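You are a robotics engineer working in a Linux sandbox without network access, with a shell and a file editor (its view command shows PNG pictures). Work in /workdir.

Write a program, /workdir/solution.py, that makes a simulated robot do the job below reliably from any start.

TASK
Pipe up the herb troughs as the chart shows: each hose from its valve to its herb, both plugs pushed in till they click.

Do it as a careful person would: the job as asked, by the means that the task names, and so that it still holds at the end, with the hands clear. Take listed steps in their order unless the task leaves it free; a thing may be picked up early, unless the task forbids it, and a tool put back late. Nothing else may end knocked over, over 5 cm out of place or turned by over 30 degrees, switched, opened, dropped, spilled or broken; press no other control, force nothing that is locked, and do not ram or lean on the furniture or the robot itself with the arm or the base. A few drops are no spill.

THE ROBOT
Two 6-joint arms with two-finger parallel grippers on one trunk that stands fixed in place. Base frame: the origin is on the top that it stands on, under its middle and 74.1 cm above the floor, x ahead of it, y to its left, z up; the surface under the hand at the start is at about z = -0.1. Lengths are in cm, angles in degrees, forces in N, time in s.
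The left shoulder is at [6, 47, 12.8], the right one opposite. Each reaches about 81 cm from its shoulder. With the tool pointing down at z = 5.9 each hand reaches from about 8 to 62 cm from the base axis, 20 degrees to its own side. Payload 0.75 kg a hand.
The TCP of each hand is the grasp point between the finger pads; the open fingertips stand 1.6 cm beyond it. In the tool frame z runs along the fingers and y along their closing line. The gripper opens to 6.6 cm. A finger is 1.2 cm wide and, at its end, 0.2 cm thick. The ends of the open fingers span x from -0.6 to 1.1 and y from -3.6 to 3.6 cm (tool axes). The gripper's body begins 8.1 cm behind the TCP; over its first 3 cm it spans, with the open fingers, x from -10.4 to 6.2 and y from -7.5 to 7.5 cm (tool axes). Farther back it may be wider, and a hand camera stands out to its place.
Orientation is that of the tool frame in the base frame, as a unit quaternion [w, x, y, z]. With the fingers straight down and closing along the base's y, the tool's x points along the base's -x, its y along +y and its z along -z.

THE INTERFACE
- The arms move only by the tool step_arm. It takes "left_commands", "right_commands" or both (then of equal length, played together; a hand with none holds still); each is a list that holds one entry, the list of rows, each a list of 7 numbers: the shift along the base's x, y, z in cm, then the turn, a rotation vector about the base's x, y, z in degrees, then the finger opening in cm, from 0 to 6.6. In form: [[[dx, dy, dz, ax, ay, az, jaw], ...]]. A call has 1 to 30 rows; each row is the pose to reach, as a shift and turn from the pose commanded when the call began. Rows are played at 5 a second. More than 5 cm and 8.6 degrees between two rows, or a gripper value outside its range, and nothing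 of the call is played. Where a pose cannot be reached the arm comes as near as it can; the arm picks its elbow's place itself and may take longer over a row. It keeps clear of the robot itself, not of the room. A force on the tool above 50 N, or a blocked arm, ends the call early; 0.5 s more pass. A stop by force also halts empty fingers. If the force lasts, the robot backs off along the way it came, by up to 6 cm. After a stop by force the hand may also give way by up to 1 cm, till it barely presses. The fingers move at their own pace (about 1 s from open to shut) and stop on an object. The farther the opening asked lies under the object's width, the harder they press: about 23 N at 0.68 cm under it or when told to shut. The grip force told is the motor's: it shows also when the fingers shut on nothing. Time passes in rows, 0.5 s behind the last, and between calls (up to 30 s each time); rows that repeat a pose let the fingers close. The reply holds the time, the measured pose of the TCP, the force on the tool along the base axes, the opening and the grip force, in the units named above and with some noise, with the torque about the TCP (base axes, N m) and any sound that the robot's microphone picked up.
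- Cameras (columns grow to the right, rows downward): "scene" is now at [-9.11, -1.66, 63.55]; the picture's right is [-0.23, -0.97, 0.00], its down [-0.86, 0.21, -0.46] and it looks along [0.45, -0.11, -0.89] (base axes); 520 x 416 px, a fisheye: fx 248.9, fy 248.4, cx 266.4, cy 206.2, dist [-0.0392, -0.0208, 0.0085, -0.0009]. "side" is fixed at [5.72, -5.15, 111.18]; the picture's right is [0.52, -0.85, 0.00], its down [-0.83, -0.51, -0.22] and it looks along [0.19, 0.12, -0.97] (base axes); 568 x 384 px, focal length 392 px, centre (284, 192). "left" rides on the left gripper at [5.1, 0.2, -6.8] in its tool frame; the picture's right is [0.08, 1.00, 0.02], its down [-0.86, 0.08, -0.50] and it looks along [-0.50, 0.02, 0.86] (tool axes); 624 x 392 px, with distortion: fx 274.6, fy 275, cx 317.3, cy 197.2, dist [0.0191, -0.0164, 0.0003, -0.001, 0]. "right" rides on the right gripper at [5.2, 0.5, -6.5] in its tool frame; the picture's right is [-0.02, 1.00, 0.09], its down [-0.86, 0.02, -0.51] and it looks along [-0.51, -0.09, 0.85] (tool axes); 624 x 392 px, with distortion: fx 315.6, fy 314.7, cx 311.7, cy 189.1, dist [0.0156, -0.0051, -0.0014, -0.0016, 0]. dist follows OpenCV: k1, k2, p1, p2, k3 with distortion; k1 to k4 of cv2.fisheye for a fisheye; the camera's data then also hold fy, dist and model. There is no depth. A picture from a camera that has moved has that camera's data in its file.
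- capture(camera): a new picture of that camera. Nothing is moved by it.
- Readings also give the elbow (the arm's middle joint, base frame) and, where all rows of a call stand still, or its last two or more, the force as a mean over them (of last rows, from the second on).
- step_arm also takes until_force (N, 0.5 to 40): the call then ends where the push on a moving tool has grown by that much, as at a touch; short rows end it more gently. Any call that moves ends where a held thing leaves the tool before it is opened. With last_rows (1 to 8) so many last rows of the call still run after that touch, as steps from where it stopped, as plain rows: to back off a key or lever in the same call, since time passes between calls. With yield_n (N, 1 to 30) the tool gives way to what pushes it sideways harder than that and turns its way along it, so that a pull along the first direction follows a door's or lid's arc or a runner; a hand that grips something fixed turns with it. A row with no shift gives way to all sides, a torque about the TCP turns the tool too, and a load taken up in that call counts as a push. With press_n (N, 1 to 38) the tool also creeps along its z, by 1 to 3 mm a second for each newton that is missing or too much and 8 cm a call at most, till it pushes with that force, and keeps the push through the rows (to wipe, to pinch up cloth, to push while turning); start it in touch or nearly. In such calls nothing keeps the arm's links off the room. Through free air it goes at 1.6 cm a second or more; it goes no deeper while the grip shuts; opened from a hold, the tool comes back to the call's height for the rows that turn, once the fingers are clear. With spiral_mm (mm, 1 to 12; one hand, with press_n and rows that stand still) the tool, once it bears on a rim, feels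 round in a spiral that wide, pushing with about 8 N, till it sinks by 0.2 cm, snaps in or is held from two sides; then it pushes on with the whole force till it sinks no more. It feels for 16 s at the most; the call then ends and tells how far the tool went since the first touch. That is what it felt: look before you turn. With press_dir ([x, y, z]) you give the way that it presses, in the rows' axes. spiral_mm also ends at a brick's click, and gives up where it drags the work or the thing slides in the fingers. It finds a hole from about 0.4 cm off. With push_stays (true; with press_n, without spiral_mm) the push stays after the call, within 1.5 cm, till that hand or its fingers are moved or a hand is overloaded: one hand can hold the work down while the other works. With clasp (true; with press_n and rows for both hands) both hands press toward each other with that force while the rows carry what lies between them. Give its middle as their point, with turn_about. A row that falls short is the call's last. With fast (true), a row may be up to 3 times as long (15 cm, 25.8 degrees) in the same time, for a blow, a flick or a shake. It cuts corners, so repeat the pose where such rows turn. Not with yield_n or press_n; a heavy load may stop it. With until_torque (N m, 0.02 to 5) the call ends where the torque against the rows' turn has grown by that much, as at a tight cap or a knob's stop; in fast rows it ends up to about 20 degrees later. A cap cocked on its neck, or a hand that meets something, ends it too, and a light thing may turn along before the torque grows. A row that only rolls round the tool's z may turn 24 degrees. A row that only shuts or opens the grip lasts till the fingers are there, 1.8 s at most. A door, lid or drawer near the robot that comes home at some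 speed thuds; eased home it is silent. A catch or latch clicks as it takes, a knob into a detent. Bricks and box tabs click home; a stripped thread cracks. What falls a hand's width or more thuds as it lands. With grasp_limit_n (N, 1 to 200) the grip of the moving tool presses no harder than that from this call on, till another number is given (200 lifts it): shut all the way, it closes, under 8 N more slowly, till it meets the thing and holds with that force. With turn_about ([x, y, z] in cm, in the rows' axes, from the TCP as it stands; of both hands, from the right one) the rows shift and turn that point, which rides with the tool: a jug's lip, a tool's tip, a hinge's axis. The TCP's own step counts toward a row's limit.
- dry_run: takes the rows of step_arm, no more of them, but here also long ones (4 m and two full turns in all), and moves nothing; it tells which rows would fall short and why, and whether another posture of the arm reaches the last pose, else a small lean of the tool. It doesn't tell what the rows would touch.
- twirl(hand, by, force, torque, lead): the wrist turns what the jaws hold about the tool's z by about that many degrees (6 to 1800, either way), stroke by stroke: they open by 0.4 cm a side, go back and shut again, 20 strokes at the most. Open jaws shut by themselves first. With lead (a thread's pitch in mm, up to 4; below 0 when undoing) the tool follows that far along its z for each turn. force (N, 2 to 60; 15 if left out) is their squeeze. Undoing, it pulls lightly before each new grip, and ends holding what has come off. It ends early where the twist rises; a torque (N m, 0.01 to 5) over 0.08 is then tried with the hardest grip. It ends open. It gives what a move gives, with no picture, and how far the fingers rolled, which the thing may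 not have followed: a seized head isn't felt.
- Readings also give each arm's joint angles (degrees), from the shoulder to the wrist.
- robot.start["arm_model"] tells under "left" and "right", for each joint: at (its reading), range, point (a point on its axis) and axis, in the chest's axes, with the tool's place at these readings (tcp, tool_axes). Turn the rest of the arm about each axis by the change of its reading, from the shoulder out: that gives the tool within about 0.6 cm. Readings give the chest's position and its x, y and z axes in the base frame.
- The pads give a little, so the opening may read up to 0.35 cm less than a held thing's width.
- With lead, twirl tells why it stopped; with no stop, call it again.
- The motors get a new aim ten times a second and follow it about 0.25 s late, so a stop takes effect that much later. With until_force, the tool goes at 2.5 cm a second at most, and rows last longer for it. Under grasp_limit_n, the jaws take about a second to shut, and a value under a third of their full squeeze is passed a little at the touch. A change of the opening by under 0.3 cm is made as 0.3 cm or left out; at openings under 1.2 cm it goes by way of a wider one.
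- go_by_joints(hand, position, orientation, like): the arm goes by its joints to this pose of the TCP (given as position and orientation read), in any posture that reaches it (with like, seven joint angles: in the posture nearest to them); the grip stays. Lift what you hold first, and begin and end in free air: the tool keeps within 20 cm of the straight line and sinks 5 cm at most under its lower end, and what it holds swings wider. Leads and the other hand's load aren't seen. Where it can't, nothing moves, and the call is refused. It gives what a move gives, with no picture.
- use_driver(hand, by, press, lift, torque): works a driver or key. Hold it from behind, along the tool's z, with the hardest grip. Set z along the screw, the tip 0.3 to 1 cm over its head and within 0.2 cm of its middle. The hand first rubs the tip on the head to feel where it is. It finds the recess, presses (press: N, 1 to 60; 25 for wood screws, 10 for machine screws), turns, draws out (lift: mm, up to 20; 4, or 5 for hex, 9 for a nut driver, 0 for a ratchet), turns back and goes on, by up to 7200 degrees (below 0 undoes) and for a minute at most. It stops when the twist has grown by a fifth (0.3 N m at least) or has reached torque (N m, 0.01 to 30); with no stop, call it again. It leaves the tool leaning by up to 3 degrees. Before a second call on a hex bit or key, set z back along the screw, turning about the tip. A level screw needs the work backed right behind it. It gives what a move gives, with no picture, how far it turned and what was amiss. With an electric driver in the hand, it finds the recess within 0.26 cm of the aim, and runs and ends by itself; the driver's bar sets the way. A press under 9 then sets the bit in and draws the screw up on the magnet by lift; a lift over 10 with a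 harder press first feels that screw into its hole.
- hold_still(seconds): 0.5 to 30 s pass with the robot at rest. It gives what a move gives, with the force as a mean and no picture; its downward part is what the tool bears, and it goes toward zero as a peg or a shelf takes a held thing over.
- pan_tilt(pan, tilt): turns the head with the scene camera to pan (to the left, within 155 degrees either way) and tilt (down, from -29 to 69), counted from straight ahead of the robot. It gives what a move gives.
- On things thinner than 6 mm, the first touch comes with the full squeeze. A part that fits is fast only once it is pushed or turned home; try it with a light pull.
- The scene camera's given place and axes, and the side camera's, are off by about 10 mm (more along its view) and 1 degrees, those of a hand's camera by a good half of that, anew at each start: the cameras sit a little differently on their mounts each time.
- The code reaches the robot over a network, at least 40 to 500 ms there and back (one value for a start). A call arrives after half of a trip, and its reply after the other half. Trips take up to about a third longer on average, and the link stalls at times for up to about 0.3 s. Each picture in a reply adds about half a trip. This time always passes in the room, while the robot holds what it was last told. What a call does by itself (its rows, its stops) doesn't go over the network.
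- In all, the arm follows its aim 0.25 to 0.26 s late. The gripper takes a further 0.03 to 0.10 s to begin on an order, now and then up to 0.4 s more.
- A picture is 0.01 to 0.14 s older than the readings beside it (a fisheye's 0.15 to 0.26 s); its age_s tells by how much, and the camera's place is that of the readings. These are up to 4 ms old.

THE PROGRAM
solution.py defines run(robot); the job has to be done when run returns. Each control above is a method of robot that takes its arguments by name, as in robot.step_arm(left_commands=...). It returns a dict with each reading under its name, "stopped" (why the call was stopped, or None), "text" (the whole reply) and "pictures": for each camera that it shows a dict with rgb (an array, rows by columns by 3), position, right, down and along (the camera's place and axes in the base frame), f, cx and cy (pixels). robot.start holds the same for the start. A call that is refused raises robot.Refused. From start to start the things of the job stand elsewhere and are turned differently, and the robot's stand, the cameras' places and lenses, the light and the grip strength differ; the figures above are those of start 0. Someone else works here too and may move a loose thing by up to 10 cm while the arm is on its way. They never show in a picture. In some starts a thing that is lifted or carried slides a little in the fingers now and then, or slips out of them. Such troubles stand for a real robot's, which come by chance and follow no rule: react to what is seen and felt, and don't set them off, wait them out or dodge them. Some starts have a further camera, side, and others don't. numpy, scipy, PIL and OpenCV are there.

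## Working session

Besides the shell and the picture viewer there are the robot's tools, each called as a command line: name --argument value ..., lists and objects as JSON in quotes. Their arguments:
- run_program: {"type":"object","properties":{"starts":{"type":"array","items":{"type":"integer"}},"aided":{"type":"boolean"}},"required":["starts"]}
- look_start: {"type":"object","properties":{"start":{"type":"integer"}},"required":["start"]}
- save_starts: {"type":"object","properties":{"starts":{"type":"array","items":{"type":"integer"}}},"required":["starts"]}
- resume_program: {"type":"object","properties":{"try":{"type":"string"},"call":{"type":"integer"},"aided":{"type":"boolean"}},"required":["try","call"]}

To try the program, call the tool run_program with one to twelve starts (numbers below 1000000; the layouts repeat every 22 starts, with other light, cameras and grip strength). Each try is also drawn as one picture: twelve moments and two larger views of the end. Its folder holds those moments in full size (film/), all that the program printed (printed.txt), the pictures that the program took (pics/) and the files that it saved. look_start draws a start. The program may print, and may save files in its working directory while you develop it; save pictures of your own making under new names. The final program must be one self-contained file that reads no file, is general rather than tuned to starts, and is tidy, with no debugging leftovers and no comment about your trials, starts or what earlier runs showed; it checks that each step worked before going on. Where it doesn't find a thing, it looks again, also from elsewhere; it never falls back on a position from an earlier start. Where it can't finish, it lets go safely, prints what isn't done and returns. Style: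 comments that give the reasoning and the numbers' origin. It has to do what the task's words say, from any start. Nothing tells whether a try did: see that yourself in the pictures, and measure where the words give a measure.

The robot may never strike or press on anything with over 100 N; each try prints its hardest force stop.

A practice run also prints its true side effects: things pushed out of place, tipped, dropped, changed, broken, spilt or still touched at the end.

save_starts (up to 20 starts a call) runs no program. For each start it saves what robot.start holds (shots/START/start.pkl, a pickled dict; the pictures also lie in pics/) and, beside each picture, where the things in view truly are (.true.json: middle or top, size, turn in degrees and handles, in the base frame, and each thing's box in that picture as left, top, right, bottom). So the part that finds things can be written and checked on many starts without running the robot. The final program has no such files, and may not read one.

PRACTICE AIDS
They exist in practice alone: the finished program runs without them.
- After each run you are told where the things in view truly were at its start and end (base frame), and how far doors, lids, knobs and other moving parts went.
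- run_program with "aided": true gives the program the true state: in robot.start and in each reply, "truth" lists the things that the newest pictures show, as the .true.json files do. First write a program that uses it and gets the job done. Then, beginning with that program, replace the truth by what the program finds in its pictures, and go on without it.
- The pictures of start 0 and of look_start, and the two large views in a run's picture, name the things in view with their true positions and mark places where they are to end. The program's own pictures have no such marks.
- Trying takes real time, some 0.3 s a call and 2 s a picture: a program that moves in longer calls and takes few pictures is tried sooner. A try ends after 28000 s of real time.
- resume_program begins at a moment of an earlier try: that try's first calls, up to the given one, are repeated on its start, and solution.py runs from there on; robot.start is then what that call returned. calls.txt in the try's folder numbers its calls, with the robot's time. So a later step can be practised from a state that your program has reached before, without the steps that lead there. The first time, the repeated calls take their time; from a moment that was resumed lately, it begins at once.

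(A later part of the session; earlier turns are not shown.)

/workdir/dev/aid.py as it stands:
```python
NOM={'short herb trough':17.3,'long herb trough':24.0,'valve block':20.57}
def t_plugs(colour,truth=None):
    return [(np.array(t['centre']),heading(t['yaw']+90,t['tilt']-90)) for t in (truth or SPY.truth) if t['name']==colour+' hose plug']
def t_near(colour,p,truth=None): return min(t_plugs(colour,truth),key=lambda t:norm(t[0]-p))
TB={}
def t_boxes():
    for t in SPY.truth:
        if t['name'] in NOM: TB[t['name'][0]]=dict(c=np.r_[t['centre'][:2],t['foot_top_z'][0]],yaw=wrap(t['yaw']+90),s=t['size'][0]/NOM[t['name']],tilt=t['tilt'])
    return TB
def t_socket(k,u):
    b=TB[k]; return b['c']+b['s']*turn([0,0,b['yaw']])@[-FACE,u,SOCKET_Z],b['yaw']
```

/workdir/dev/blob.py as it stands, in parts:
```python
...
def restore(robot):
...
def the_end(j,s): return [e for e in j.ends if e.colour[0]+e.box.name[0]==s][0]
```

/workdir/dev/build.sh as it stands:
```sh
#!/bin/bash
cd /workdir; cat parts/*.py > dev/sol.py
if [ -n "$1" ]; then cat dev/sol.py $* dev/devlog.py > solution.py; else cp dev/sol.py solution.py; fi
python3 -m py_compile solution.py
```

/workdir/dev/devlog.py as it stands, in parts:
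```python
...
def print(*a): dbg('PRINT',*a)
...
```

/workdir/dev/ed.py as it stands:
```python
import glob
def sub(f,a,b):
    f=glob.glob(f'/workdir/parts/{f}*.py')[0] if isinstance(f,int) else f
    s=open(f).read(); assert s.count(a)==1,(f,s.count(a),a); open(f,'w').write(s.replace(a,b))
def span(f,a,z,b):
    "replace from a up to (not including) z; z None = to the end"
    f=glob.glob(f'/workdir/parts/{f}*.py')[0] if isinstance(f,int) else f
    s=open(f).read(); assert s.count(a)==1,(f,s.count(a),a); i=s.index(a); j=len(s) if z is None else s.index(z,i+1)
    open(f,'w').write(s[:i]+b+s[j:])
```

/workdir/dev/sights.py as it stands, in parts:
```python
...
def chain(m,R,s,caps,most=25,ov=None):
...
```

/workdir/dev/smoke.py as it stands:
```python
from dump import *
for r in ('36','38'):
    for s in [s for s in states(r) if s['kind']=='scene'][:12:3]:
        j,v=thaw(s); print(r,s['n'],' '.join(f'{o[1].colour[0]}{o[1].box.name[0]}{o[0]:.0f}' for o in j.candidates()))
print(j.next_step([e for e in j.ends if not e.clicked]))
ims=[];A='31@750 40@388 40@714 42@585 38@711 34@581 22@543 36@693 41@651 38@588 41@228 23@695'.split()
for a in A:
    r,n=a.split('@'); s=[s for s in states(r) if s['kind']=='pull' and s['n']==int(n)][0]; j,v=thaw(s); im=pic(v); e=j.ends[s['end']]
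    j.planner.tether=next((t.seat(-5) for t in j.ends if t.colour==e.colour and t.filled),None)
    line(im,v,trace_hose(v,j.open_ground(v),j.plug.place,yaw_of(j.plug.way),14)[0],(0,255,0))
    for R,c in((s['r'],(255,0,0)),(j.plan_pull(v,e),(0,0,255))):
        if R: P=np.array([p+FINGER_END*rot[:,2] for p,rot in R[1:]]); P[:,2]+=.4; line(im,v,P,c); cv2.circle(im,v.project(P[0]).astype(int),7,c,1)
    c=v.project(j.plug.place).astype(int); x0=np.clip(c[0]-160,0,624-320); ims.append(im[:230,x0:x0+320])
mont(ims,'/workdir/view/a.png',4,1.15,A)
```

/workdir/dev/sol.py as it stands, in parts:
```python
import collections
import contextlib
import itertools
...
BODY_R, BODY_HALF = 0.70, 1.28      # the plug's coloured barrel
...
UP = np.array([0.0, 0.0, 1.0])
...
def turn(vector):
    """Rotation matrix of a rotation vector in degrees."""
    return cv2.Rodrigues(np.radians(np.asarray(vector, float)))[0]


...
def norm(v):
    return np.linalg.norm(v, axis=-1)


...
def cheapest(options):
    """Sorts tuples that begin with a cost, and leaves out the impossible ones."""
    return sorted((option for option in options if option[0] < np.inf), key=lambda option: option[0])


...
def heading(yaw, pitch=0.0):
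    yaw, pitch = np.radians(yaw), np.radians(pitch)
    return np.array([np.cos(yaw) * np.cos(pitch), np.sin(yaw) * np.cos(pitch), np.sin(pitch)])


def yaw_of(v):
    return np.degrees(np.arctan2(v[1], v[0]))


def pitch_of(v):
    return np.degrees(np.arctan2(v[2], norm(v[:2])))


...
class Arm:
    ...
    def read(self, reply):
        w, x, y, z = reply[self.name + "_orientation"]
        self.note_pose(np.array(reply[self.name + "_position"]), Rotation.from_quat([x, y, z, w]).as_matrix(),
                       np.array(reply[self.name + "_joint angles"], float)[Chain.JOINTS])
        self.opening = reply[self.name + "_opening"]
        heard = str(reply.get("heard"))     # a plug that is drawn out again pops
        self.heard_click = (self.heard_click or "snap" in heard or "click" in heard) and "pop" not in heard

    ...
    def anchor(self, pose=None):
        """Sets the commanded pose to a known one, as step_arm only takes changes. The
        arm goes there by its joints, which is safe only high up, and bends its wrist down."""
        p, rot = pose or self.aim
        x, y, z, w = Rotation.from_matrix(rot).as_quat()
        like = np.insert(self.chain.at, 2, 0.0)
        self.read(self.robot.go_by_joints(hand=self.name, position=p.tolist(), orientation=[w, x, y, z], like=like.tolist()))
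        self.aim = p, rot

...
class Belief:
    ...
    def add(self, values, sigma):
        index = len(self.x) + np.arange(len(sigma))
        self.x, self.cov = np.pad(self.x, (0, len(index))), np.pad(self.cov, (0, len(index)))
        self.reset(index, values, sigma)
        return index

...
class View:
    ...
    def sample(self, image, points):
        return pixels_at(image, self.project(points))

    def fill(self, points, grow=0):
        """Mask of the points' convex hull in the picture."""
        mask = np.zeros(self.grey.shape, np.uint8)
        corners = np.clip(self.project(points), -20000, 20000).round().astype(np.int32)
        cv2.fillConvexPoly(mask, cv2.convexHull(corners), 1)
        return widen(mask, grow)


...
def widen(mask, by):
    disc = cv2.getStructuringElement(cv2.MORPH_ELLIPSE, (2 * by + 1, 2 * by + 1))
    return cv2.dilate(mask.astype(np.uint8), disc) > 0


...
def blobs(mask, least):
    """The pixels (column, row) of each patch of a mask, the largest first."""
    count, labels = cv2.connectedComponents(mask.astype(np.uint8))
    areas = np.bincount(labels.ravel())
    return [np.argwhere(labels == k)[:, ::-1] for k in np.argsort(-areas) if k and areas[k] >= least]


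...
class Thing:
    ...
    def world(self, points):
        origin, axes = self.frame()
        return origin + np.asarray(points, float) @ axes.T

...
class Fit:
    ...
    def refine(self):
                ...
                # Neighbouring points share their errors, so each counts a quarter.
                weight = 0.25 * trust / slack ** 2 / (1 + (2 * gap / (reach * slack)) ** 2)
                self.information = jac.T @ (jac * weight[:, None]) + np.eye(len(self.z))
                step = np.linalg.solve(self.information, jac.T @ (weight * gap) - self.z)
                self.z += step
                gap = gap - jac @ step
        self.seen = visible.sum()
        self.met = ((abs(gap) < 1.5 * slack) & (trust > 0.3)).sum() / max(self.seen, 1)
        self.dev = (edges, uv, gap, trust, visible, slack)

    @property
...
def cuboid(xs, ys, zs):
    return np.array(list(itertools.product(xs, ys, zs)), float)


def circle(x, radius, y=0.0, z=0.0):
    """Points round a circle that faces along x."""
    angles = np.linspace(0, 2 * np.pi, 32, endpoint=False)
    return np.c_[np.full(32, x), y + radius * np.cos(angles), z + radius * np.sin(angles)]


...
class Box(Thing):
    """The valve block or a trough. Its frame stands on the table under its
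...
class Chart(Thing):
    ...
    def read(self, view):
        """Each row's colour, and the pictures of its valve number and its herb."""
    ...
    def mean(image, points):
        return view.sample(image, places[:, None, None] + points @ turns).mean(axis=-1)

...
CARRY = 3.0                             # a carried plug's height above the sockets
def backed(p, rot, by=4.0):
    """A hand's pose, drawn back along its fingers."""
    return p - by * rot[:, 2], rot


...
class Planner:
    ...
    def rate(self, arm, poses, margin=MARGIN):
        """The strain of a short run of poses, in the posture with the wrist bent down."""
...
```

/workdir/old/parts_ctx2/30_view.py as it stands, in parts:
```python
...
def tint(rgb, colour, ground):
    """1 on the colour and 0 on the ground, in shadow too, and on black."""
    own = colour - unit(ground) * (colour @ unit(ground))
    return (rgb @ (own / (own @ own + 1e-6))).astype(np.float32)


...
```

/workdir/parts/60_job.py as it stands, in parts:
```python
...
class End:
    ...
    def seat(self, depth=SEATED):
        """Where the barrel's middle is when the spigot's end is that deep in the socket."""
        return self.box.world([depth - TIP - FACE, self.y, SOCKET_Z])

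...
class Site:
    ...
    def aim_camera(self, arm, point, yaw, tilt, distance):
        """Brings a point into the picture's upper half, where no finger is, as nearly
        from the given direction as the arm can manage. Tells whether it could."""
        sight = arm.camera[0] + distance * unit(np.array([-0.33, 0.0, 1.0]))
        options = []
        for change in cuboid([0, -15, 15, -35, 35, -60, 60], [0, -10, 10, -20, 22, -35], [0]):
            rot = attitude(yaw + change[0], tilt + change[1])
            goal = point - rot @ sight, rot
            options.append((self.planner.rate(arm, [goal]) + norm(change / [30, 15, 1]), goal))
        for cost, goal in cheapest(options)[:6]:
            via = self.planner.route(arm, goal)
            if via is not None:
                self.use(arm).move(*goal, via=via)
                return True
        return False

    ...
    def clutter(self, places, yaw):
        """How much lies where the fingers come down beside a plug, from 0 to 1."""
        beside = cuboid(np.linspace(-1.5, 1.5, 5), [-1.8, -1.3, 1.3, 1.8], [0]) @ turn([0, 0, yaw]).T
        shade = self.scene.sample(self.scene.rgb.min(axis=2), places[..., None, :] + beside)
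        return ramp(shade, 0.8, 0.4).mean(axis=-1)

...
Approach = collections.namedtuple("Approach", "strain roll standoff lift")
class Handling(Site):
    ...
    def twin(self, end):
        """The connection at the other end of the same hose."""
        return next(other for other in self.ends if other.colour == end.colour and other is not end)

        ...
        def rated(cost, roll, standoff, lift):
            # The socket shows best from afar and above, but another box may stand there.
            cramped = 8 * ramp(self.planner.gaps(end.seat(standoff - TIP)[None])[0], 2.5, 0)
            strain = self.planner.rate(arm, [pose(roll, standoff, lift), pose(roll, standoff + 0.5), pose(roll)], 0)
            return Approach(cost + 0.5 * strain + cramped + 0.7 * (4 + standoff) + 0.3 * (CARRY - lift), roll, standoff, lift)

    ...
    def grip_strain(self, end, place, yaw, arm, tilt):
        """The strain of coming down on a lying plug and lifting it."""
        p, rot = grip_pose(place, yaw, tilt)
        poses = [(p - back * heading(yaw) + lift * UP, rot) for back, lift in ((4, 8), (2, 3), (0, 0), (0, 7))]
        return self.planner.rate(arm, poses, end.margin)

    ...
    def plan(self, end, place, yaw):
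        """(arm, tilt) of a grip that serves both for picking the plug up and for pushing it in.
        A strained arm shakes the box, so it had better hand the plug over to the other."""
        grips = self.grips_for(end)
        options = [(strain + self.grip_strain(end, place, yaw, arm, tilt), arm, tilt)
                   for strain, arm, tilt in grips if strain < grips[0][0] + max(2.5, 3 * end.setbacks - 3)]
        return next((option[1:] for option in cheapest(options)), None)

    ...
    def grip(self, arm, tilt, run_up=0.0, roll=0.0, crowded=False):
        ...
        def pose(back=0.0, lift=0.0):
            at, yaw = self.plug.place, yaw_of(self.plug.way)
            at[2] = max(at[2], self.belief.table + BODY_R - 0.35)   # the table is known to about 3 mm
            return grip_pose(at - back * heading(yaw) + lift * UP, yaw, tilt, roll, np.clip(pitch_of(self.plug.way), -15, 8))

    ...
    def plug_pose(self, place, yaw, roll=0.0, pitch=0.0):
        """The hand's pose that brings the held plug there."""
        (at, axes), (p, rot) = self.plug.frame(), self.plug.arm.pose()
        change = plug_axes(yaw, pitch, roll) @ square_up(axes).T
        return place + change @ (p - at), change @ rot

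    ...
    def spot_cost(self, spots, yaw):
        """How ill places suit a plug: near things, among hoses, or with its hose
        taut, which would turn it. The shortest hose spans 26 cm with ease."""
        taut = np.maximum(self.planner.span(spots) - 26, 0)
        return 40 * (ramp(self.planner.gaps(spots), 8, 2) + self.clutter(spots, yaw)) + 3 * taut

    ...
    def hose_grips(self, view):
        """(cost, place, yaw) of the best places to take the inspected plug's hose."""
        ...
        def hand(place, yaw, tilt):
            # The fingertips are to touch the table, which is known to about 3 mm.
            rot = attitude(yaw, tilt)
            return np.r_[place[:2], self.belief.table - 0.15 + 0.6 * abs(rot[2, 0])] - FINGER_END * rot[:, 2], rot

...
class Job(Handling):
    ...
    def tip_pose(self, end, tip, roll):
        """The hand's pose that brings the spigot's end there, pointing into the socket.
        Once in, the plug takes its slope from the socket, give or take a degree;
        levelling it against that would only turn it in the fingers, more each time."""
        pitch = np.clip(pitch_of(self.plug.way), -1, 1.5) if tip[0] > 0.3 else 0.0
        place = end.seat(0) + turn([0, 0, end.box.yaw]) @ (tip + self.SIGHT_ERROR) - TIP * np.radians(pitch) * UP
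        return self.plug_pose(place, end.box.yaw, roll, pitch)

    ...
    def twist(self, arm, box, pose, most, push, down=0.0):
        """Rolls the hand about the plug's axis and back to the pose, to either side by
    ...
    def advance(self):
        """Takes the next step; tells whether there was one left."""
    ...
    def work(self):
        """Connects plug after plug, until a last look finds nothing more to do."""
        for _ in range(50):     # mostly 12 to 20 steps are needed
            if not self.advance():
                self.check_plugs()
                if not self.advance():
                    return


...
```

```bash
cd /workdir; cat parts/40_things.py
```

```text
# ---------------------------------------------------------------------------
# The things
# ---------------------------------------------------------------------------
def cuboid(xs, ys, zs):
    return np.array(list(itertools.product(xs, ys, zs)), float)


def circle(x, radius, y=0.0, z=0.0):
    """Points round a circle that faces along x."""
    angles = np.linspace(0, 2 * np.pi, 32, endpoint=False)
    return np.c_[np.full(32, x), y + radius * np.cos(angles), z + radius * np.sin(angles)]


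def rounded(corners, radius):
    """Points on a cuboid whose edges are rounded off."""
    octant = unit(cuboid(*[[0, 0.45, 1]] * 3)[1:])
    return (corners[:, None] + radius * (octant - 1) * np.sign(corners - corners.mean(axis=0))[:, None]).reshape(-1, 3)


class Fingers(Thing):
    """An arm's own fingertips, which show how its camera sits on the hand."""

    colour, index, in_front = "black", [], True

    def __init__(self, arm):
        self.frame, self.gap = arm.pose, arm.opening / 2 + 0.02

    def wedge(self, side, length):
        """A finger's last cm: its end, 1 by 0.15 cm, and how it grows from there."""
        end = np.array([[-0.4, 0, 0], [0.6, 0, 0], [0.6, 0.15, 0], [-0.4, 0.15, 0]]) + [0, self.gap, FINGER_END]
        growth = np.array([[-0.295, 0.075, -1], [0.21, 0.075, -1], [0.21, 0.434, -1], [-0.295, 0.434, -1]])
        return np.vstack([end, end + length * growth]) * [1, side, 1]

    def edges(self, view):
        edges = np.vstack([self.outline(view, TINT, self.wedge(side, 4.3), 90) for side in (1, -1)])
        return edges[edges[:, 2] > FINGER_END - 4]

    def features(self, view):
        return np.array([-view.grey, -view.grey])

    def hide(self, view):
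        # Farther back the fingers bulge out of the wedge; there their blackness tells.
        for side in (1, -1):
            corners = self.wedge(side, 7.0)
            bulge = np.vstack([corners, corners[4:] + [0.3, 1.5 * side, 0]])
            view.hidden |= view.fill(self.world(corners), 3) | view.fill(self.world(bulge), 5) & widen(view.grey < 0.1, 2)


class Box(Thing):
    """The valve block or a trough. Its frame stands on the table under its
    middle, with x pointing the way that plugs go in."""

    in_front = False
    SWAY = np.array([1.0, 1.0, 5.0])    # the changes of x, y and yaw that move its ends by a centimetre

    def __init__(self, belief, name, half_length, sockets):
        self.belief, self.name, self.half_length, self.sockets = belief, name, half_length, sockets
        self.is_trough = name != "valve block"
        self.colour = "clay" if self.is_trough else "green"
        self.pose = belief.add(0, np.ones(3))
        self.index = np.r_[self.pose, belief.room]
        self.filled, self.labels = set(), {}        # by the socket's y
        self.others = []                            # the boxes that may stand in front of it
        self.home, self.aside = None, np.zeros(3)   # its pose when first touched; a wanted change from that
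        self.setbacks = 0
        self.marks = np.zeros((0, 6))               # points on the digits' edges, and the way into the paint
        if self.is_trough:
            self.body = cuboid(4.57 * SIGNS, half_length * SIGNS, [0.3, 9.19])
            plants = [cuboid([-3, 3], y + 3 * SIGNS, [9, 14]) for y in sockets]
            self.bulk = [cuboid(4.7 * SIGNS, (half_length + 0.2) * SIGNS, [0, 9.3]), *plants]
        else:       # the green part, which fills the front half of a grey foot
            self.body = rounded(cuboid([-FACE, 0.05], half_length * SIGNS, [2.09, 8.17]), 0.23)
            handles = cuboid([-4.0, -0.4], 8.5 * SIGNS, [8, 10])
            self.bulk = [self.body, cuboid(4.8 * SIGNS, (half_length + 0.7) * SIGNS, [0, 2.2]), handles]

    def __str__(self):
        return f"the {self.name}"

    def frame(self):
        x, y, yaw = self.belief.x[self.pose]
        return np.array([x, y, self.belief.table]), self.belief.size * turn([0, 0, yaw])

    @property
    def yaw(self):
        return self.belief.x[self.pose[2]]

    def note_home(self):
        if self.home is None:
            self.home = self.belief.x[self.pose]

    @property
    def way_back(self):
        """The change of pose that brings it to where it should be."""
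        return np.zeros(3) if self.home is None else self.home + self.aside - self.belief.x[self.pose]

    @property
    def stray(self):
        return norm(self.way_back / self.SWAY)

    @contextlib.contextmanager
    def supposed(self, change):
        """Plans as if its pose were changed."""
        self.belief.x[self.pose] += change
        yield
        self.belief.x[self.pose] -= change

    def edges(self, view):
        edges = [self.outline(view, TINT, self.body, 70)]
        # The scene camera shows no finer detail, and none shows from behind the face.
        if view.arm is None or (view.p - self.frame()[0]) @ heading(self.yaw) > -FACE:
            return edges[0]
        for y in self.sockets:
            if y not in self.filled:
                edges.append(self.outline(view, DARK, circle(-FACE, HOLE_R, y, SOCKET_Z), 12))
            if y not in self.filled and self.is_trough:
                edges.append(self.outline(view, TINT, circle(-FACE, DISC_R, y, SOCKET_Z), 20, -1))
            if self.is_trough:
                label = cuboid([-FACE], y + LABEL_HALF[0] * SIGNS, LABEL_Z + LABEL_HALF[1] * SIGNS)
                edges.append(self.outline(view, TINT, label, 24, -1))
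        if len(self.marks):
            points, inward = self.marks[:, :3], self.marks[:, 3:]
            normals = unit(view.project(self.world(points + 0.01 * inward)) - view.project(self.world(points)))
            edges.append(np.c_[points, normals, np.full(len(points), DARK)])
        edges = np.vstack(edges)
        sight_lines = np.linspace(view.p, self.world(edges[:, :3]), 25)
        return edges[~np.any([box.contains(sight_lines) for box in self.others], axis=(0, 1))]

    def contains(self, points):
        origin, axes = self.frame()
        local = (points - origin) @ np.linalg.inv(axes).T
        return ((local > self.body.min(axis=0)) & (local < self.body.max(axis=0))).all(axis=-1)

    def locate(self, view, allowed):
        """Looks for the box among the allowed pixels of a scene picture, unless it
        still shows best where it was. Tells whether it was found."""
        stayed = Fit(view, self).met
        if stayed > 0.8:
            return True
        patches = blobs(widen(view.masks[self.colour] & allowed, 2), 300)[:2]
        before, sigma, guesses = (self.belief.x.copy(), self.belief.cov.copy()), [2.5, 2.5, 14], []
        for pixels, yaw in itertools.product(patches, range(-75, 76, 25)):
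            place = view.on_level(pixels, self.belief.table + 5).mean(axis=0)
            self.belief.reset(self.pose, [*(place - self.body[:, 0].mean() * heading(yaw))[:2], yaw], sigma)
            fit = Fit(view, self)
            if abs(fit.values(self.pose)[2]) < 88:      # from afar its back looks like its front
                guesses.append((fit.met, *fit.values(self.pose)))
        if guesses and max(guesses)[0] > stayed + 0.1:
            self.belief.reset(self.pose, max(guesses)[1:], sigma)
            if learn(view, self):
                return True
        self.belief.x, self.belief.cov = before
        return stayed > 0.6

    def read_labels(self, view):
        for y in set(self.sockets) - set(self.labels):
            half, ink = ((2.65, 0.65), -1) if self.is_trough else ((0.8, 0.75), 1)
            label = lettering(view, self, -FACE, y - half[0] * SIGNS, LABEL_Z, half[1], ink)
            if label is not None:
                self.labels[y] = label
                if not self.is_trough:
                    self.trace_digit(view, y)

    def trace_digit(self, view, y):
        """Notes a digit's outline: between the fingers it is often all that shows of the block."""
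        steps = np.linspace(-0.72, 0.72, 60)
        field = cuboid([-FACE], y + steps, LABEL_Z + steps).reshape(60, 60, 3)
        patch = blur(view.sample(view.grey, self.world(field)), 1.0)
        paint = np.uint8(patch > np.percentile(patch, [20, 97]).mean())
        j, i = np.vstack(cv2.findContours(paint, cv2.RETR_LIST, cv2.CHAIN_APPROX_NONE)[0])[::10, 0].T
        inward = unit(np.dstack([0 * patch, *np.gradient(patch)]))
        self.marks = np.vstack([self.marks, np.c_[field[i, j], inward[i, j]]])


class Plug(Thing):
    """The plug that is being worked on, lying in the room or held by an arm.
    Its frame is at the barrel's middle, with x towards the spigot."""

    BARREL = np.vstack([circle(way * (BODY_HALF - bevel), BODY_R - 0.08 + bevel) for way in SIGNS for bevel in (0, 0.08)])
    SPIGOT = np.vstack([circle(BODY_HALF, SPIGOT_R), circle(TIP - 0.1, SPIGOT_R)])
    SLEEVE = np.vstack([circle(-BODY_HALF, SLEEVE_R), circle(-TIP, SLEEVE_END_R)])
    HOSE = np.vstack([circle(-TIP, SLEEVE_END_R), circle(-TIP - 2, 2 * HOSE_R)])

    def __init__(self, belief):
        self.belief, self.colour, self.arm = belief, None, None
        self.pose = belief.add(0, np.ones(5))       # place, yaw and pitch
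        self.index = np.r_[self.pose, belief.room]

    def expect(self, colour, place, yaw, sigma=(0.6, 0.6, 0.4, 10, 5)):
        """Starts from a rough sighting. The plug may rest on a hose or another plug."""
        self.colour, self.arm = colour, None
        self.belief.reset(self.pose, [*(place - self.belief.table * UP), yaw, 0], sigma)

    def take(self, arm):
        """From now on the plug rides with the hand, whose pads have centred and squared it."""
        (place, axes), (p, rot) = self.frame(), arm.pose()
        x, _, z = (place - p) @ rot
        way = axes[:, 0] @ rot @ TOOL_DOWN
        self.arm = arm
        self.belief.reset(self.pose, [x, 0, z, 180 * (way[0] < 0), pitch_of(way)], [0.2, 0.07, 0.2, 1.0, 4])

    def hide(self, view):
        for part in (self.BARREL, self.SPIGOT, self.SLEEVE, self.HOSE):
            view.hidden |= view.fill(self.world(part), 2)

    @property
    def in_front(self):
        return self.arm is not None

    @property
    def place(self):
        return self.frame()[0]

    @property
    def way(self):
        return unit(self.frame()[1][:, 0])

    @property
    def tilt(self):
        """The tilt of the hand that holds it, when the plug is level."""
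        return -self.belief.x[self.pose[4]]

    def frame(self):
        *place, yaw, pitch = self.belief.x[self.pose]
        axes = self.belief.size * turn([0, 0, yaw]) @ turn([0, -pitch, 0])
        if self.arm is None:
            return place + self.belief.table * UP, axes
        p, rot = self.arm.pose()
        return p + rot @ place, rot @ TOOL_DOWN @ axes

    def edges(self, view):
        return np.vstack([self.outline(view, TINT, self.BARREL, 50, beside=[self.SLEEVE, self.HOSE]),
                          self.outline(view, TINT, self.SLEEVE, 30, -1, beside=[self.HOSE], before=[self.BARREL]),
                          self.outline(view, DARK, self.SLEEVE, 24, beside=[self.HOSE, self.BARREL]),
                          self.outline(view, DARK, self.SPIGOT, 10, beside=[self.BARREL])])

    def features(self, view):
        """In the fingers' shadow the barrel is a third as bright, so contrast is judged locally."""
        features = super().features(view)
        if features is not None:
            features[TINT] /= np.clip(blur(cv2.dilate(blur(features[TINT], 1), np.ones((15, 15))), 2), 0.4, 1)
        return features


class Chart(Thing):
    """The chart. Its frame is at the middle of its lower edge, with x into the board."""

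    colour, in_front = "blue", False
    HALF, HEIGHT, RAISED, LEAN = 21.45, 30.5, 12.6, 12.0
    HEADER = cuboid([0], HALF * SIGNS, [25.7, HEIGHT])
    ROWS = 4.2 + 4.07 * np.arange(4, -1, -1)
    SWATCHES, DIGITS, WORDS = (9.9, -5.6), (18.3, 14.2), (-8.45, -20.6)     # places along y

    def __init__(self, belief):
        self.belief = belief
        self.pose = belief.add(0, np.ones(4))
        self.index = np.r_[self.pose, belief.room]

    def frame(self):
        x, y, z, yaw = self.belief.x[self.pose]
        return np.array([x, y, self.belief.table + z]), turn([0, 0, yaw]) @ turn([0, self.LEAN, 0])

    def edges(self, view):
        swatches = [cuboid([0], y + 2.3 * SIGNS, z + 1.1 * SIGNS) for y in self.SWATCHES for z in self.ROWS]
        return np.vstack([self.outline(view, 0, self.HEADER, 80), *(self.outline(view, 1, s, 8) for s in swatches)])

    def features(self, view):
        return np.array([-view.grey, np.ptp(view.rgb, axis=2)])     # the header is dark, the swatches coloured

    def locate(self, view):
        """The header is the largest dark patch in front of the back wall."""
        height = self.belief.table + self.RAISED + 27.5
        for pixels in blobs((view.grey < 0.5) & view.fill(cuboid([45, 90], [-35, 35], [height])), 80)[:3]:
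            x, y, _ = view.on_level([pixels.mean(axis=0)], height)[0]
            self.belief.reset(self.pose, [x - 5.8, y, self.RAISED, 0], [3, 3, 0.3, 5])
            if learn(view, self):
                return True
        return False

    def read(self, view):
        """Each row's colour, and the pictures of its valve number and its herb."""
        shares = [[view.sample(view.masks[colour], self.world(cuboid([0], self.SWATCHES, z + 0.4 * SIGNS))).mean()
                   for colour in COLOURS] for z in self.ROWS]
        colours = [COLOURS[k] for k in linear_sum_assignment(shares, maximize=True)[1]]
        digits = [lettering(view, self, 0, self.DIGITS, z + 0.35, 2.0) for z in self.ROWS]
        words = [lettering(view, self, 0, self.WORDS, z + 0.3, 2.0) for z in self.ROWS]
        return colours, digits, words


def lettering(view, thing, x, ys, z, half_height, ink=-1):
    """The print in a field of a thing's face, cut to its own extent and brought to
    a common size; None if any of the field is hidden. ink is 1 for light print."""
    down, across = np.linspace(z + half_height, z - half_height, 40), np.linspace(*ys, 120)
    field = thing.world(cuboid([x], across, down).reshape(120, 40, 3).swapaxes(0, 1))
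    if view.sample(~view.hidden, field).min() < 0.99:
        return None
    patch = ink * view.sample(view.grey, field)
    patch -= np.percentile(patch, 20)
    inked = patch > 0.5 * np.percentile(patch, 97)
    rows, columns = np.flatnonzero(inked.mean(axis=1) > 0.08), np.flatnonzero(inked.mean(axis=0) > 0.06)
    if len(rows) < 5 or len(columns) < 5:
        return None
    patch = patch[rows[0]:rows[-1] + 1, columns[0]:columns[-1] + 1]
    patch = blur(cv2.resize(patch, (48, 16), interpolation=cv2.INTER_AREA), 1.0).ravel()
    return unit(patch - patch.mean())


def trace_hose(view, ground, place, yaw, length):
    """Follows the hose from a plug by a beam search for the blackest gently bent
    line. Returns its points, half a centimetre apart, and their blackness."""
    black = np.where(ground, ramp(view.rgb.max(axis=2), 0.55, 0.3), 0.3)      # what is hidden may be hose
    black = blur(black, 0.15 * view.f[0] / norm(place - view.p))
    paths = np.r_[(place - TIP * heading(yaw))[:2], view.belief.table + 0.4][None, None]
    ways, scores, bends = np.radians([yaw + 180.0]), np.zeros(1), np.radians([0, -5, 5, -12, 12, -22, 22])
    for _ in range(int(2 * length)):
        parent, bend = np.divmod(np.arange(len(ways) * len(bends)), len(bends))
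        ways = ways[parent] + bends[bend]
        ends = paths[parent, -1] + 0.5 * np.c_[np.cos(ways), np.sin(ways), 0 * ways]
        # Leaving the picture scores nearly as a hose does, or the path would turn off into another one.
        scores = scores[parent] + view.sample(black - 0.85, ends) - 4 * bends[bend] ** 2
        # Of paths that end alike only the best goes on.
        order = np.argsort(-scores)
        kept = order[np.sort(np.unique(np.c_[8 * ends, 12 * ways][order].round(), axis=0, return_index=True)[1])[:200]]
        paths, ways, scores = np.hstack([paths[parent[kept]], ends[kept, None]]), ways[kept], scores[kept]
    return paths[0], view.sample(black, paths[0])


def find_plugs(view, colour, allowed, most=2):
    """Loose plugs of a colour among the allowed pixels, the clearest first, as
    (place, yaw). A plug is a barrel of colour with a black hose behind it."""
    mask, tint = view.masks[colour] & allowed, view.rgb @ np.float32(TINTS[colour])
    if colour == "white":   # it differs from the table round it by its brightness alone, most of all in blue
        window = (21, 21) if view.fisheye else (121, 121)
        around = cv2.blur(mask * tint, window) / (cv2.blur(np.float32(mask), window) + 1e-3)
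        tint = 2.5 * (tint / (around + 1e-3) - 1.1)
    paint = mask * np.clip(tint / 0.5, 0, 1)
    pixels = np.argwhere(cv2.blur(paint, (3, 3)) > 0.6)[:, ::-1]
    if len(pixels) == 0:
        return []
    places = view.on_level(pixels[::1 + len(pixels) // 800], view.belief.table + BODY_R + 0.1)
    yaws = np.arange(-180, 180, 10)
    turns = np.array([turn([0, 0, yaw]).T for yaw in yaws])

    def mean(image, points):
        return view.sample(image, places[:, None, None] + points @ turns).mean(axis=-1)

    rim = np.vstack([cuboid([-0.8, 0, 0.8], 1.25 * SIGNS, [0]), cuboid(2.1 * SIGNS, 0.5 * SIGNS, [0])])
    dark = allowed * np.clip((0.85 - view.rgb.max(axis=2)) / 0.4, 0, 1)
    score = (mean(paint, cuboid([-1, -0.5, 0, 0.5, 1], [-0.35, 0, 0.35], [0])) - 0.7 * mean(paint, rim)
             + 0.6 * mean(dark, cuboid(np.linspace(-3.8, -1.9, 5), [0], [-0.15]))
             - 0.25 * mean(dark, cuboid([3.0, 3.5, 4.0], [0], [-0.3])))
    found = []
    while len(found) < most and score.max() > 0.7:      # a clear plug scores about 1.4
        k, way = np.unravel_index(score.argmax(), score.shape)
        found.append((places[k], yaws[way]))
        offsets = (places - places[k]) @ turns[way].T
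        score[(abs(offsets[:, 0]) < 2.2) & (abs(offsets[:, 1]) < 1.1)] = 0
    return found
```

```bash
cd /workdir; cat dev/b.sh; grep -l "\.dev\b" dev/*.py | grep -v -E "blob|sol.py" | head -20; grep -n -i "truth" dev/t_job.py dev/devlog.py | cut -c1-170 | head -20; awk 'length>120' parts/*.py | wc -l; awk 'length>130' parts/*.py; wc parts/*.py
```

```text
#!/bin/bash
/workdir/dev/build.sh dev/aid.py dev/t_job.py
dev/data8.py
dev/o_box.py
dev/sol025.py
dev/sol_base.py
dev/sol_v1.py
dev/t_job.py:52:        fresh=any(t['name'][0]==key and t['name'] in NOM for t in SPY.truth)
dev/devlog.py:10:        s.r=r; s.start=r.start; s.Refused=r.Refused; s.truth=r.start.get('truth',[]); s.n=0; s.t=0; s.pic=0
dev/devlog.py:18:            s.truth=o.get('truth',s.truth); s.t=o.get('time',s.t)
18
            asides = sorted(cuboid([0, 3.5, -3.5], [0, 3.5, -3.5], [0, 17, -17, 34, -34]), key=lambda aside: norm(aside / Box.SWAY))
   102    470   3469 parts/10_base.py
   265   1596  12801 parts/20_arm.py
   364   2201  17953 parts/30_view.py
   359   2174  17960 parts/40_things.py
   164   1284   9431 parts/50_plan.py
   988   6776  55053 parts/60_job.py
  2242  14501 116667 total
```

```bash
cd /workdir; awk 'length>120 {print FILENAME": "$0}' parts/*.py; python3 - <<'E'
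# crude check for unused names
import ast,re,collections,glob
src=''.join(open(f).read() for f in sorted(glob.glob('parts/*.py')))
t=ast.parse(src)
defs=set()
for n in ast.walk(t):
    if isinstance(n,(ast.FunctionDef,ast.ClassDef)): defs.add(n.name)
    if isinstance(n,ast.Attribute) and isinstance(n.ctx,ast.Store): defs.add(n.attr)
for n in t.body:
    for m in ([n] if isinstance(n,ast.Assign) else [b for b in getattr(n,'body',[]) if isinstance(b,ast.Assign)] if isinstance(n,ast.ClassDef) else []):
        for x in ast.walk(m):
            if isinstance(x,ast.Name) and isinstance(x.ctx,ast.Store): defs.add(x.id)
loads=collections.Counter()
for n in ast.walk(t):
    if isinstance(n,ast.Name) and isinstance(n.ctx,ast.Load): loads[n.id]+=1
    if isinstance(n,ast.Attribute) and isinstance(n.ctx,ast.Load): loads[n.attr]+=1
print('unused',[d for d in defs if not loads[d] and not d.startswith('__')])
for f in ast.walk(t):
    if isinstance(f,ast.FunctionDef):
        st={x.id for x in ast.walk(f) if isinstance(x,ast.Name) and isinstance(x.ctx,ast.Store)}|{a.arg for a in f.args.args}
        ld={x.id for x in ast.walk(f) if isinstance(x,ast.Name) and isinstance(x.ctx,ast.Load)}
        u=st-ld-{'_','self'}
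        if u: print(f.name,u)
E
```

```text
parts/20_arm.py:         self.read(self.robot.go_by_joints(hand=self.name, position=p.tolist(), orientation=[w, x, y, z], like=like.tolist()))
parts/30_view.py:         return np.array([tint / max(np.median(tint[own]), 0.02), -view.grey / max(np.median(view.grey[own]), 15 * grain)])
parts/40_things.py:             view.hidden |= view.fill(self.world(corners), 3) | view.fill(self.world(bulge), 5) & widen(view.grey < 0.1, 2)
parts/40_things.py:     BARREL = np.vstack([circle(way * (BODY_HALF - bevel), BODY_R - 0.08 + bevel) for way in SIGNS for bevel in (0, 0.08)])
parts/60_job.py:             return Approach(cost + 0.5 * strain + cramped + 0.7 * (4 + standoff) + 0.3 * (CARRY - lift), roll, standoff, lift)
parts/60_job.py:                 options = [rated(cost, roll, standoff, lift) for cost, roll in cheapest(zip(costs[1:-1], rolls[1:-1]))[:3]
parts/60_job.py:         options = [(self.grip_strain(end, place, yaw, arm, tilt) + abs(tilt - 15) / 20, arm, tilt) for arm, tilt in grips]
parts/60_job.py:             return grip_pose(at - back * heading(yaw) + lift * UP, yaw, tilt, roll, np.clip(pitch_of(self.plug.way), -15, 8))
parts/60_job.py:             poses = [self.plug_pose(spot - back * heading(yaw) + lift * UP, yaw) for back, lift in ((5, 7), (0, 3), (0, 0))]
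parts/60_job.py:                 drops.append((cost + sum(8 for swing in (-30, 30) if not self.plan(end, spot, yaw + swing)), *poses[:2]))
parts/60_job.py:         widths = np.array([3.3 * view.sample(taken, at + across @ turn([0, 0, yaw]).T).mean() for at, yaw in zip(path, yaws)])
parts/60_job.py:             holds = cheapest((self.planner.rate(arm, [backed(*hand(place, yaw + flip, tilt), by) for by in (7, 0)], end.margin)
parts/60_job.py:             for (strain, *hold), length, bend in itertools.product(holds[:2], (4, 6, 8, 11, 14), (0, -25, 25, -50, 50, -75, 75)):
parts/60_job.py:                 options.append((cost + strain + self.spot_cost(spot[None], trail)[0] + 20 * passing + taut + 0.2 * length
parts/60_job.py:             self.twist(arm, box, self.tip_pose(end, aim, roll), (22 if inside or step > 1 else 8) * (-1) ** step, push, down)
parts/60_job.py:             asides = sorted(cuboid([0, 3.5, -3.5], [0, 3.5, -3.5], [0, 17, -17, 34, -34]), key=lambda aside: norm(aside / Box.SWAY))
parts/60_job.py:             effort = np.mean([norm(e.seat() - at) + 30 * self.clutter(at, way) for e, at, way, _ in sighted if e in ends])
parts/60_job.py:         ends = ([end for end in ends if self.twin(end).filled] or [end for end in ends if self.twin(end) in ends] or ends)
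unused ['run', 'dev']
blobs {'count'}
aim_camera {'cost'}
```

```bash
cd /workdir; python3 - <<'E'
import sys; sys.path.insert(0,'/workdir/dev')
from ed import *
sub(10,'''import collections
import contextlib''','''"""Pipes up the herb troughs as the chart shows.

1. The head's camera finds the chart, the valve block and the troughs. The hands'
   cameras measure the boxes closely and read their labels, which are matched with the chart.
2. Hose by hose, each plug is picked up, carried to its socket, lined up by the
   hand's camera and twisted in under a light push until it is heard to click.
   A plug that lies awkwardly is first pulled clear, or laid down for the other hand.
3. A box that has slid is put back, and a last look measures how deep each plug sits.

The arms are soft and their readings a centimetre off, while a socket allows about
2 mm. So all fine work is steered by pictures that show plug and socket together.
Lengths are in cm, angles in degrees, forces in N.
"""
import collections
import contextlib''')
sub(20,'''        like = np.insert(self.chain.at, 2, 0.0)
        self.read(self.robot.go_by_joints(hand=self.name, position=p.tolist(), orientation=[w, x, y, z], like=like.tolist()))''',
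'''        like = np.insert(self.chain.at, 2, 0.0).tolist()
        self.read(self.robot.go_by_joints(hand=self.name, position=p.tolist(), orientation=[w, x, y, z], like=like))''')
sub(30,'''        return np.array([tint / max(np.median(tint[own]), 0.02), -view.grey / max(np.median(view.grey[own]), 15 * grain)])''',
'''        return np.array([tint / max(np.median(tint[own]), 0.02),
                         -view.grey / max(np.median(view.grey[own]), 15 * grain)])''')
sub(30,'''        self.dev = (edges, uv, gap, trust, visible, slack)
''','')
sub(30,'''    count, labels = cv2.connectedComponents(mask.astype(np.uint8))''','''    labels = cv2.connectedComponents(mask.astype(np.uint8))[1]''')
sub(40,'''            view.hidden |= view.fill(self.world(corners), 3) | view.fill(self.world(bulge), 5) & widen(view.grey < 0.1, 2)''',
'''            view.hidden |= view.fill(self.world(corners), 3)
            view.hidden |= view.fill(self.world(bulge), 5) & widen(view.grey < 0.1, 2)''')
sub(40,'''    BARREL = np.vstack([circle(way * (BODY_HALF - bevel), BODY_R - 0.08 + bevel) for way in SIGNS for bevel in (0, 0.08)])''',
'''    BARREL = np.vstack([circle(way * (BODY_HALF - bevel), BODY_R - 0.08 + bevel)
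                        for way in SIGNS for bevel in (0, 0.08)])''')
sub(60,'''        for cost, goal in cheapest(options)[:6]:''','''        for _, goal in cheapest(options)[:6]:''')
sub(60,'''            return Approach(cost + 0.5 * strain + cramped + 0.7 * (4 + standoff) + 0.3 * (CARRY - lift), roll, standoff, lift)''',
'''            poor_sight = 0.7 * (4 + standoff) + 0.3 * (CARRY - lift)
            return Approach(cost + 0.5 * strain + cramped + poor_sight, roll, standoff, lift)''')
sub(60,'''                options = [rated(cost, roll, standoff, lift) for cost, roll in cheapest(zip(costs[1:-1], rolls[1:-1]))[:3]
''','''                options = [rated(cost, roll, standoff, lift)
                           for cost, roll in cheapest(zip(costs[1:-1], rolls[1:-1]))[:3]
''')
sub(60,'''        options = [(self.grip_strain(end, place, yaw, arm, tilt) + abs(tilt - 15) / 20, arm, tilt) for arm, tilt in grips]''',
'''        options = [(self.grip_strain(end, place, yaw, arm, tilt) + abs(tilt - 15) / 20, arm, tilt)
                   for arm, tilt in grips]''')
sub(60,'''            at, yaw = self.plug.place, yaw_of(self.plug.way)
            at[2] = max''','''            at, yaw, pitch = self.plug.place, yaw_of(self.plug.way), np.clip(pitch_of(self.plug.way), -15, 8)
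            at[2] = max''')
sub(60,'''yaw, tilt, roll, np.clip(pitch_of(self.plug.way), -15, 8))''','''yaw, tilt, roll, pitch)''')
sub(60,'''            poses = [self.plug_pose(spot - back * heading(yaw) + lift * UP, yaw) for back, lift in ((5, 7), (0, 3), (0, 0))]''',
'''            poses = [self.plug_pose(spot - back * heading(yaw) + lift * UP, yaw)
                     for back, lift in ((5, 7), (0, 3), (0, 0))]''')
sub(60,'''                drops.append((cost + sum(8 for swing in (-30, 30) if not self.plan(end, spot, yaw + swing)), *poses[:2]))''',
'''                risk = sum(8 for swing in (-30, 30) if not self.plan(end, spot, yaw + swing))
                drops.append((cost + risk, *poses[:2]))''')
sub(60,'''        widths = np.array([3.3 * view.sample(taken, at + across @ turn([0, 0, yaw]).T).mean() for at, yaw in zip(path, yaws)])''',
'''        widths = np.array([3.3 * view.sample(taken, at + across @ turn([0, 0, yaw]).T).mean()
                           for at, yaw in zip(path, yaws)])''')
sub(60,'''        options = []
        for cost, place, yaw in self.hose_grips(view)[::2]:
            holds = cheapest((self.planner.rate(arm, [backed(*hand(place, yaw + flip, tilt), by) for by in (7, 0)], end.margin)
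                              + abs(tilt) / 15 + (arm is not view.arm), arm, flip, tilt)
                             for arm, flip, tilt in itertools.product(self.arms, (0, 180), (0, 20, -20, 40)))
            for (strain, *hold), length, bend in itertools.product(holds[:2], (4, 6, 8, 11, 14), (0, -25, 25, -50, 50, -75, 75)):
''','''        def rated(place, yaw, arm, flip, tilt):
            poses = [backed(*hand(place, yaw + flip, tilt), by) for by in (7, 0)]
            return self.planner.rate(arm, poses, end.margin) + abs(tilt) / 15 + (arm is not view.arm), arm, flip, tilt

        options, lengths, bends = [], (4, 6, 8, 11, 14), (0, -25, 25, -50, 50, -75, 75)
        for cost, place, yaw in self.hose_grips(view)[::2]:
            holds = [rated(place, yaw, *hold) for hold in itertools.product(self.arms, (0, 180), (0, 20, -20, 40))]
            for (strain, *hold), length, bend in itertools.product(cheapest(holds)[:2], lengths, bends):
''')
sub(60,'''                options.append((cost + strain + self.spot_cost(spot[None], trail)[0] + 20 * passing + taut + 0.2 * length
                                + abs(bend) / 40, hold, place, yaw, goal, trail, spot))''',
'''                effort = self.spot_cost(spot[None], trail)[0] + 20 * passing + taut + 0.2 * length + abs(bend) / 40
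                options.append((cost + strain + effort, hold, place, yaw, goal, trail, spot))''')
sub(60,'''            self.twist(arm, box, self.tip_pose(end, aim, roll), (22 if inside or step > 1 else 8) * (-1) ** step, push, down)''',
'''            swing = (22 if inside or step > 1 else 8) * (-1) ** step
            self.twist(arm, box, self.tip_pose(end, aim, roll), swing, push, down)''')
sub(60,'''            asides = sorted(cuboid([0, 3.5, -3.5], [0, 3.5, -3.5], [0, 17, -17, 34, -34]), key=lambda aside: norm(aside / Box.SWAY))
''','''            asides = sorted(cuboid([0, 3.5, -3.5], [0, 3.5, -3.5], [0, 17, -17, 34, -34]),
                            key=lambda aside: norm(aside / Box.SWAY))
''')
sub(60,'''            effort = np.mean([norm(e.seat() - at) + 30 * self.clutter(at, way) for e, at, way, _ in sighted if e in ends])''',
'''            effort = np.mean([norm(e.seat() - at) + 30 * self.clutter(at, way)
                              for e, at, way, _ in sighted if e in ends])''')
sub(60,'''        ends = ([end for end in ends if self.twin(end).filled] or [end for end in ends if self.twin(end) in ends] or ends)''',
'''        ends = [end for end in ends if self.twin(end).filled] or [end for end in ends if self.twin(end) in ends] or ends''')
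sub(60,'''# mostly 12 to 20 steps are needed''','''# five steps for each plug''')
E
awk 'length>120 {print FILENAME": "$0}' parts/*.py; dev/build.sh; cd dev; timeout 500 python3 smoke.py 2>&1 | tail -8
```

```text
36 190 bv33 bs45 yl47 rv54 rs57 ol57 yv60 ov68
36 333 yl31 bv36 yv42 bs48 rv48 rs51
36 430 bv26 bs35 yl35 rv40 rs43
38 50 ov49 ol50 yv53 yl55 bs57 bv61 rv69 rs71 wl85 wv94
38 223 bv27 ov35 ol39 rs39 rv40 wl63 wv77
38 339 rs36 ov36 ol38 wl63 wv76
38 507 ov26 wl49
(<sol.End object at 0x7f092df5e7b0>, array([ 31.94, -27.28,   0.36]), <sol.Arm object at 0x7f092df572f0>)
```

```bash
cd /workdir; cat dev/t_x.py | head -20; cat dev/x.sh dev/xo.sh; time python3 dev/state.py 049_start99 465 | tail -3
```

```text
def test(robot):
    j=restore(robot)
    j.advance()
    dbg('X strains',[round(float(j.least_strain(e)),1) for e in j.ends], j.block.stray)
    for e in j.ends: e.setbacks=9
    j.advance()
    dbg('X back', j.block.stray)
#!/bin/bash
/workdir/dev/build.sh dev/aid.py dev/t_job.py dev/blob.py ${1:-dev/t_x.py}
#!/bin/bash
# shows the newest (resumed) run's output and renames its folder
d=$(ls -d /workdir/runs/* | tail -1); grep -h -v -E "${1:- fit | sight |moveerr}" $d/dbg.txt | cut -c1-220; [[ $d == *start* ]] && mv $d ${d/_start/_x}; true
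ok ('yellow', None)
real	0m50.336s
user	0m54.236s
sys	0m1.493s
```

```bash
cd /workdir; mv runs/050_start99 runs/050_x99; cat > dev/t_x.py <<'E'
def test(robot):
    j=restore(robot)
    for _ in range(5):
        j.advance()
        if the_end(j,'yv').clicked: break
E
dev/x.sh
```

```text
(no output)
```

resume_program --try "049_start99" --call 465 --aided true

```text
start 99: the program ran to its end; ended at 1032 s after 140 calls; force stops 0; side effects: drip yellow hose is still touched; picture: runs/051_start99/film.png
truly, at the start (base frame, cm): drip hose with red plugs middle [26.7, 37.5, -0.3]; red hose plug middle [40.4, 40.6, -0.1], turned -96.0 degrees; red hose plug middle [35.5, 32.1, 0.0], turned -90.0 degrees; drip hose with blue plugs middle [28.0, 25.9, -0.3]; blue hose plug middle [40.2, 23.5, -0.1], turned -127.0 degrees; blue hose plug middle [34.9, 14.5, -0.1], turned -126.0 degrees; drip hose with yellow plugs middle [25.3, -6.2, -0.5]; yellow hose plug middle [37.2, -1.2, -0.1], turned -91.0 degrees; yellow hose plug middle [37.0, -11.6, -0.1], turned -91.0 degrees; drip hose with white plugs middle [21.4, -2.9, -0.3]; white hose plug middle [33.6, 2.7, -0.1], turned -89.0 degrees; white hose plug middle [32.8, -8.2, -0.1], turned -87.0 degrees; drip hose with orange plugs middle [18.4, -22.9, -0.5]; orange hose plug middle [32.1, -19.8, -0.1], turned -97.0 degrees; orange hose plug middle [27.4, -31.8, -0.1], turned -107.0 degrees; valve block middle [49.7, 2.1, 4.0], turned -114.0 degrees
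truly, at the end (base frame, cm): drip hose with red plugs middle [34.8, 17.1, 1.6]; red hose plug middle [44.5, 22.7, 3.9], turned -88.0 degrees; red hose plug middle [47.3, 11.7, 3.8], turned -112.0 degrees; drip hose with blue plugs middle [34.4, 19.0, 1.5]; blue hose plug middle [44.3, 31.4, 3.8], turned -87.0 degrees; blue hose plug middle [44.1, 4.6, 3.8], turned -115.0 degrees; drip hose with yellow plugs middle [28.8, -19.1, 0.9]; yellow hose plug middle [24.6, -2.3, -0.1], turned -56.0 degrees; yellow hose plug middle [45.1, -23.0, 3.8], turned -40.0 degrees; drip hose with white plugs middle [40.7, -15.0, 2.1]; white hose plug middle [42.5, 1.0, 3.8], turned -112.0 degrees; white hose plug middle [51.3, -27.7, 3.8], turned -40.0 degrees; drip hose with orange plugs middle [18.4, -22.9, -0.5]; orange hose plug middle [32.1, -20.0, -0.1], turned -97.0 degrees; valve block middle [49.7, 2.1, 4.0], turned -114.0 degrees; short herb trough middle [50.6, 27.2, 5.7], turned -89.0 degrees
```

```bash
cd /workdir; dev/xo.sh " fit | sight |moveerr|twist|shut|gripped"
```

```text
   1     0 CANDS p1 yv(33,-10,60) ol(27,-32,-20) ov(32,-20,-10)
   1     0 FETCH the yellow plug at the valve block [33.32 -9.85  0.02]
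   3   827  WAY yellow p2 [0. 0. 0. 0.]
   3   827 PICK right yellow [33.44 -9.85  0.68 57.49 -0.49] 0.00 20
  16   844  LAY DOWN
  29   866 CANDS p8 ov(32,-20,-10) yv(30,-5,60) ol(27,-32,-20)
  29   866 FETCH the yellow plug at the valve block [30.08 -5.16  0.03]
  31   870  WAY yellow p9 [0. 0. 0. 0.]
  31   870 PICK right yellow [30.12 -5.    0.67 54.67 -1.85] 0.00 20
  44   887  LAY DOWN
  56   908 CANDS p15 ov(32,-20,-10) ol(27,-32,-20) yv(27,-7,50)
  56   908 FETCH the yellow plug at the valve block [26.88 -6.66  0.03]
  58   912  WAY yellow p16 [0. 0. 0. 0.]
  58   912 PICK right yellow [26.94 -6.32  0.64 50.95 -3.12] 0.00 20
  73   930  LAY DOWN
  85   952 CANDS p23 yv(33,-4,40) ov(32,-20,-10) ol(27,-32,-20)
  85   952 FETCH the yellow plug at the valve block [32.7  -4.15  0.03]
  87   956  WAY yellow p24 [0. 0. 0. 0.]
  87   956 PICK right yellow [32.69 -4.07  0.7  36.29 -2.44] 0.00 20
 102   973  LAY DOWN
 115   996 CANDS p31 ov(32,-20,-10) ol(27,-32,-20) yv(30,-2,40)
 115   996 FETCH the yellow plug at the valve block [29.78 -2.12  0.03]
 117  1000  WAY yellow p32 [0. 0. 0. 0.]
 117  1000 PICK right yellow [29.65 -1.89  0.69 42.7   0.42] 0.00 20
 132  1018  LAY DOWN
 140  1032 END cpu 19.24 pics 38
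```

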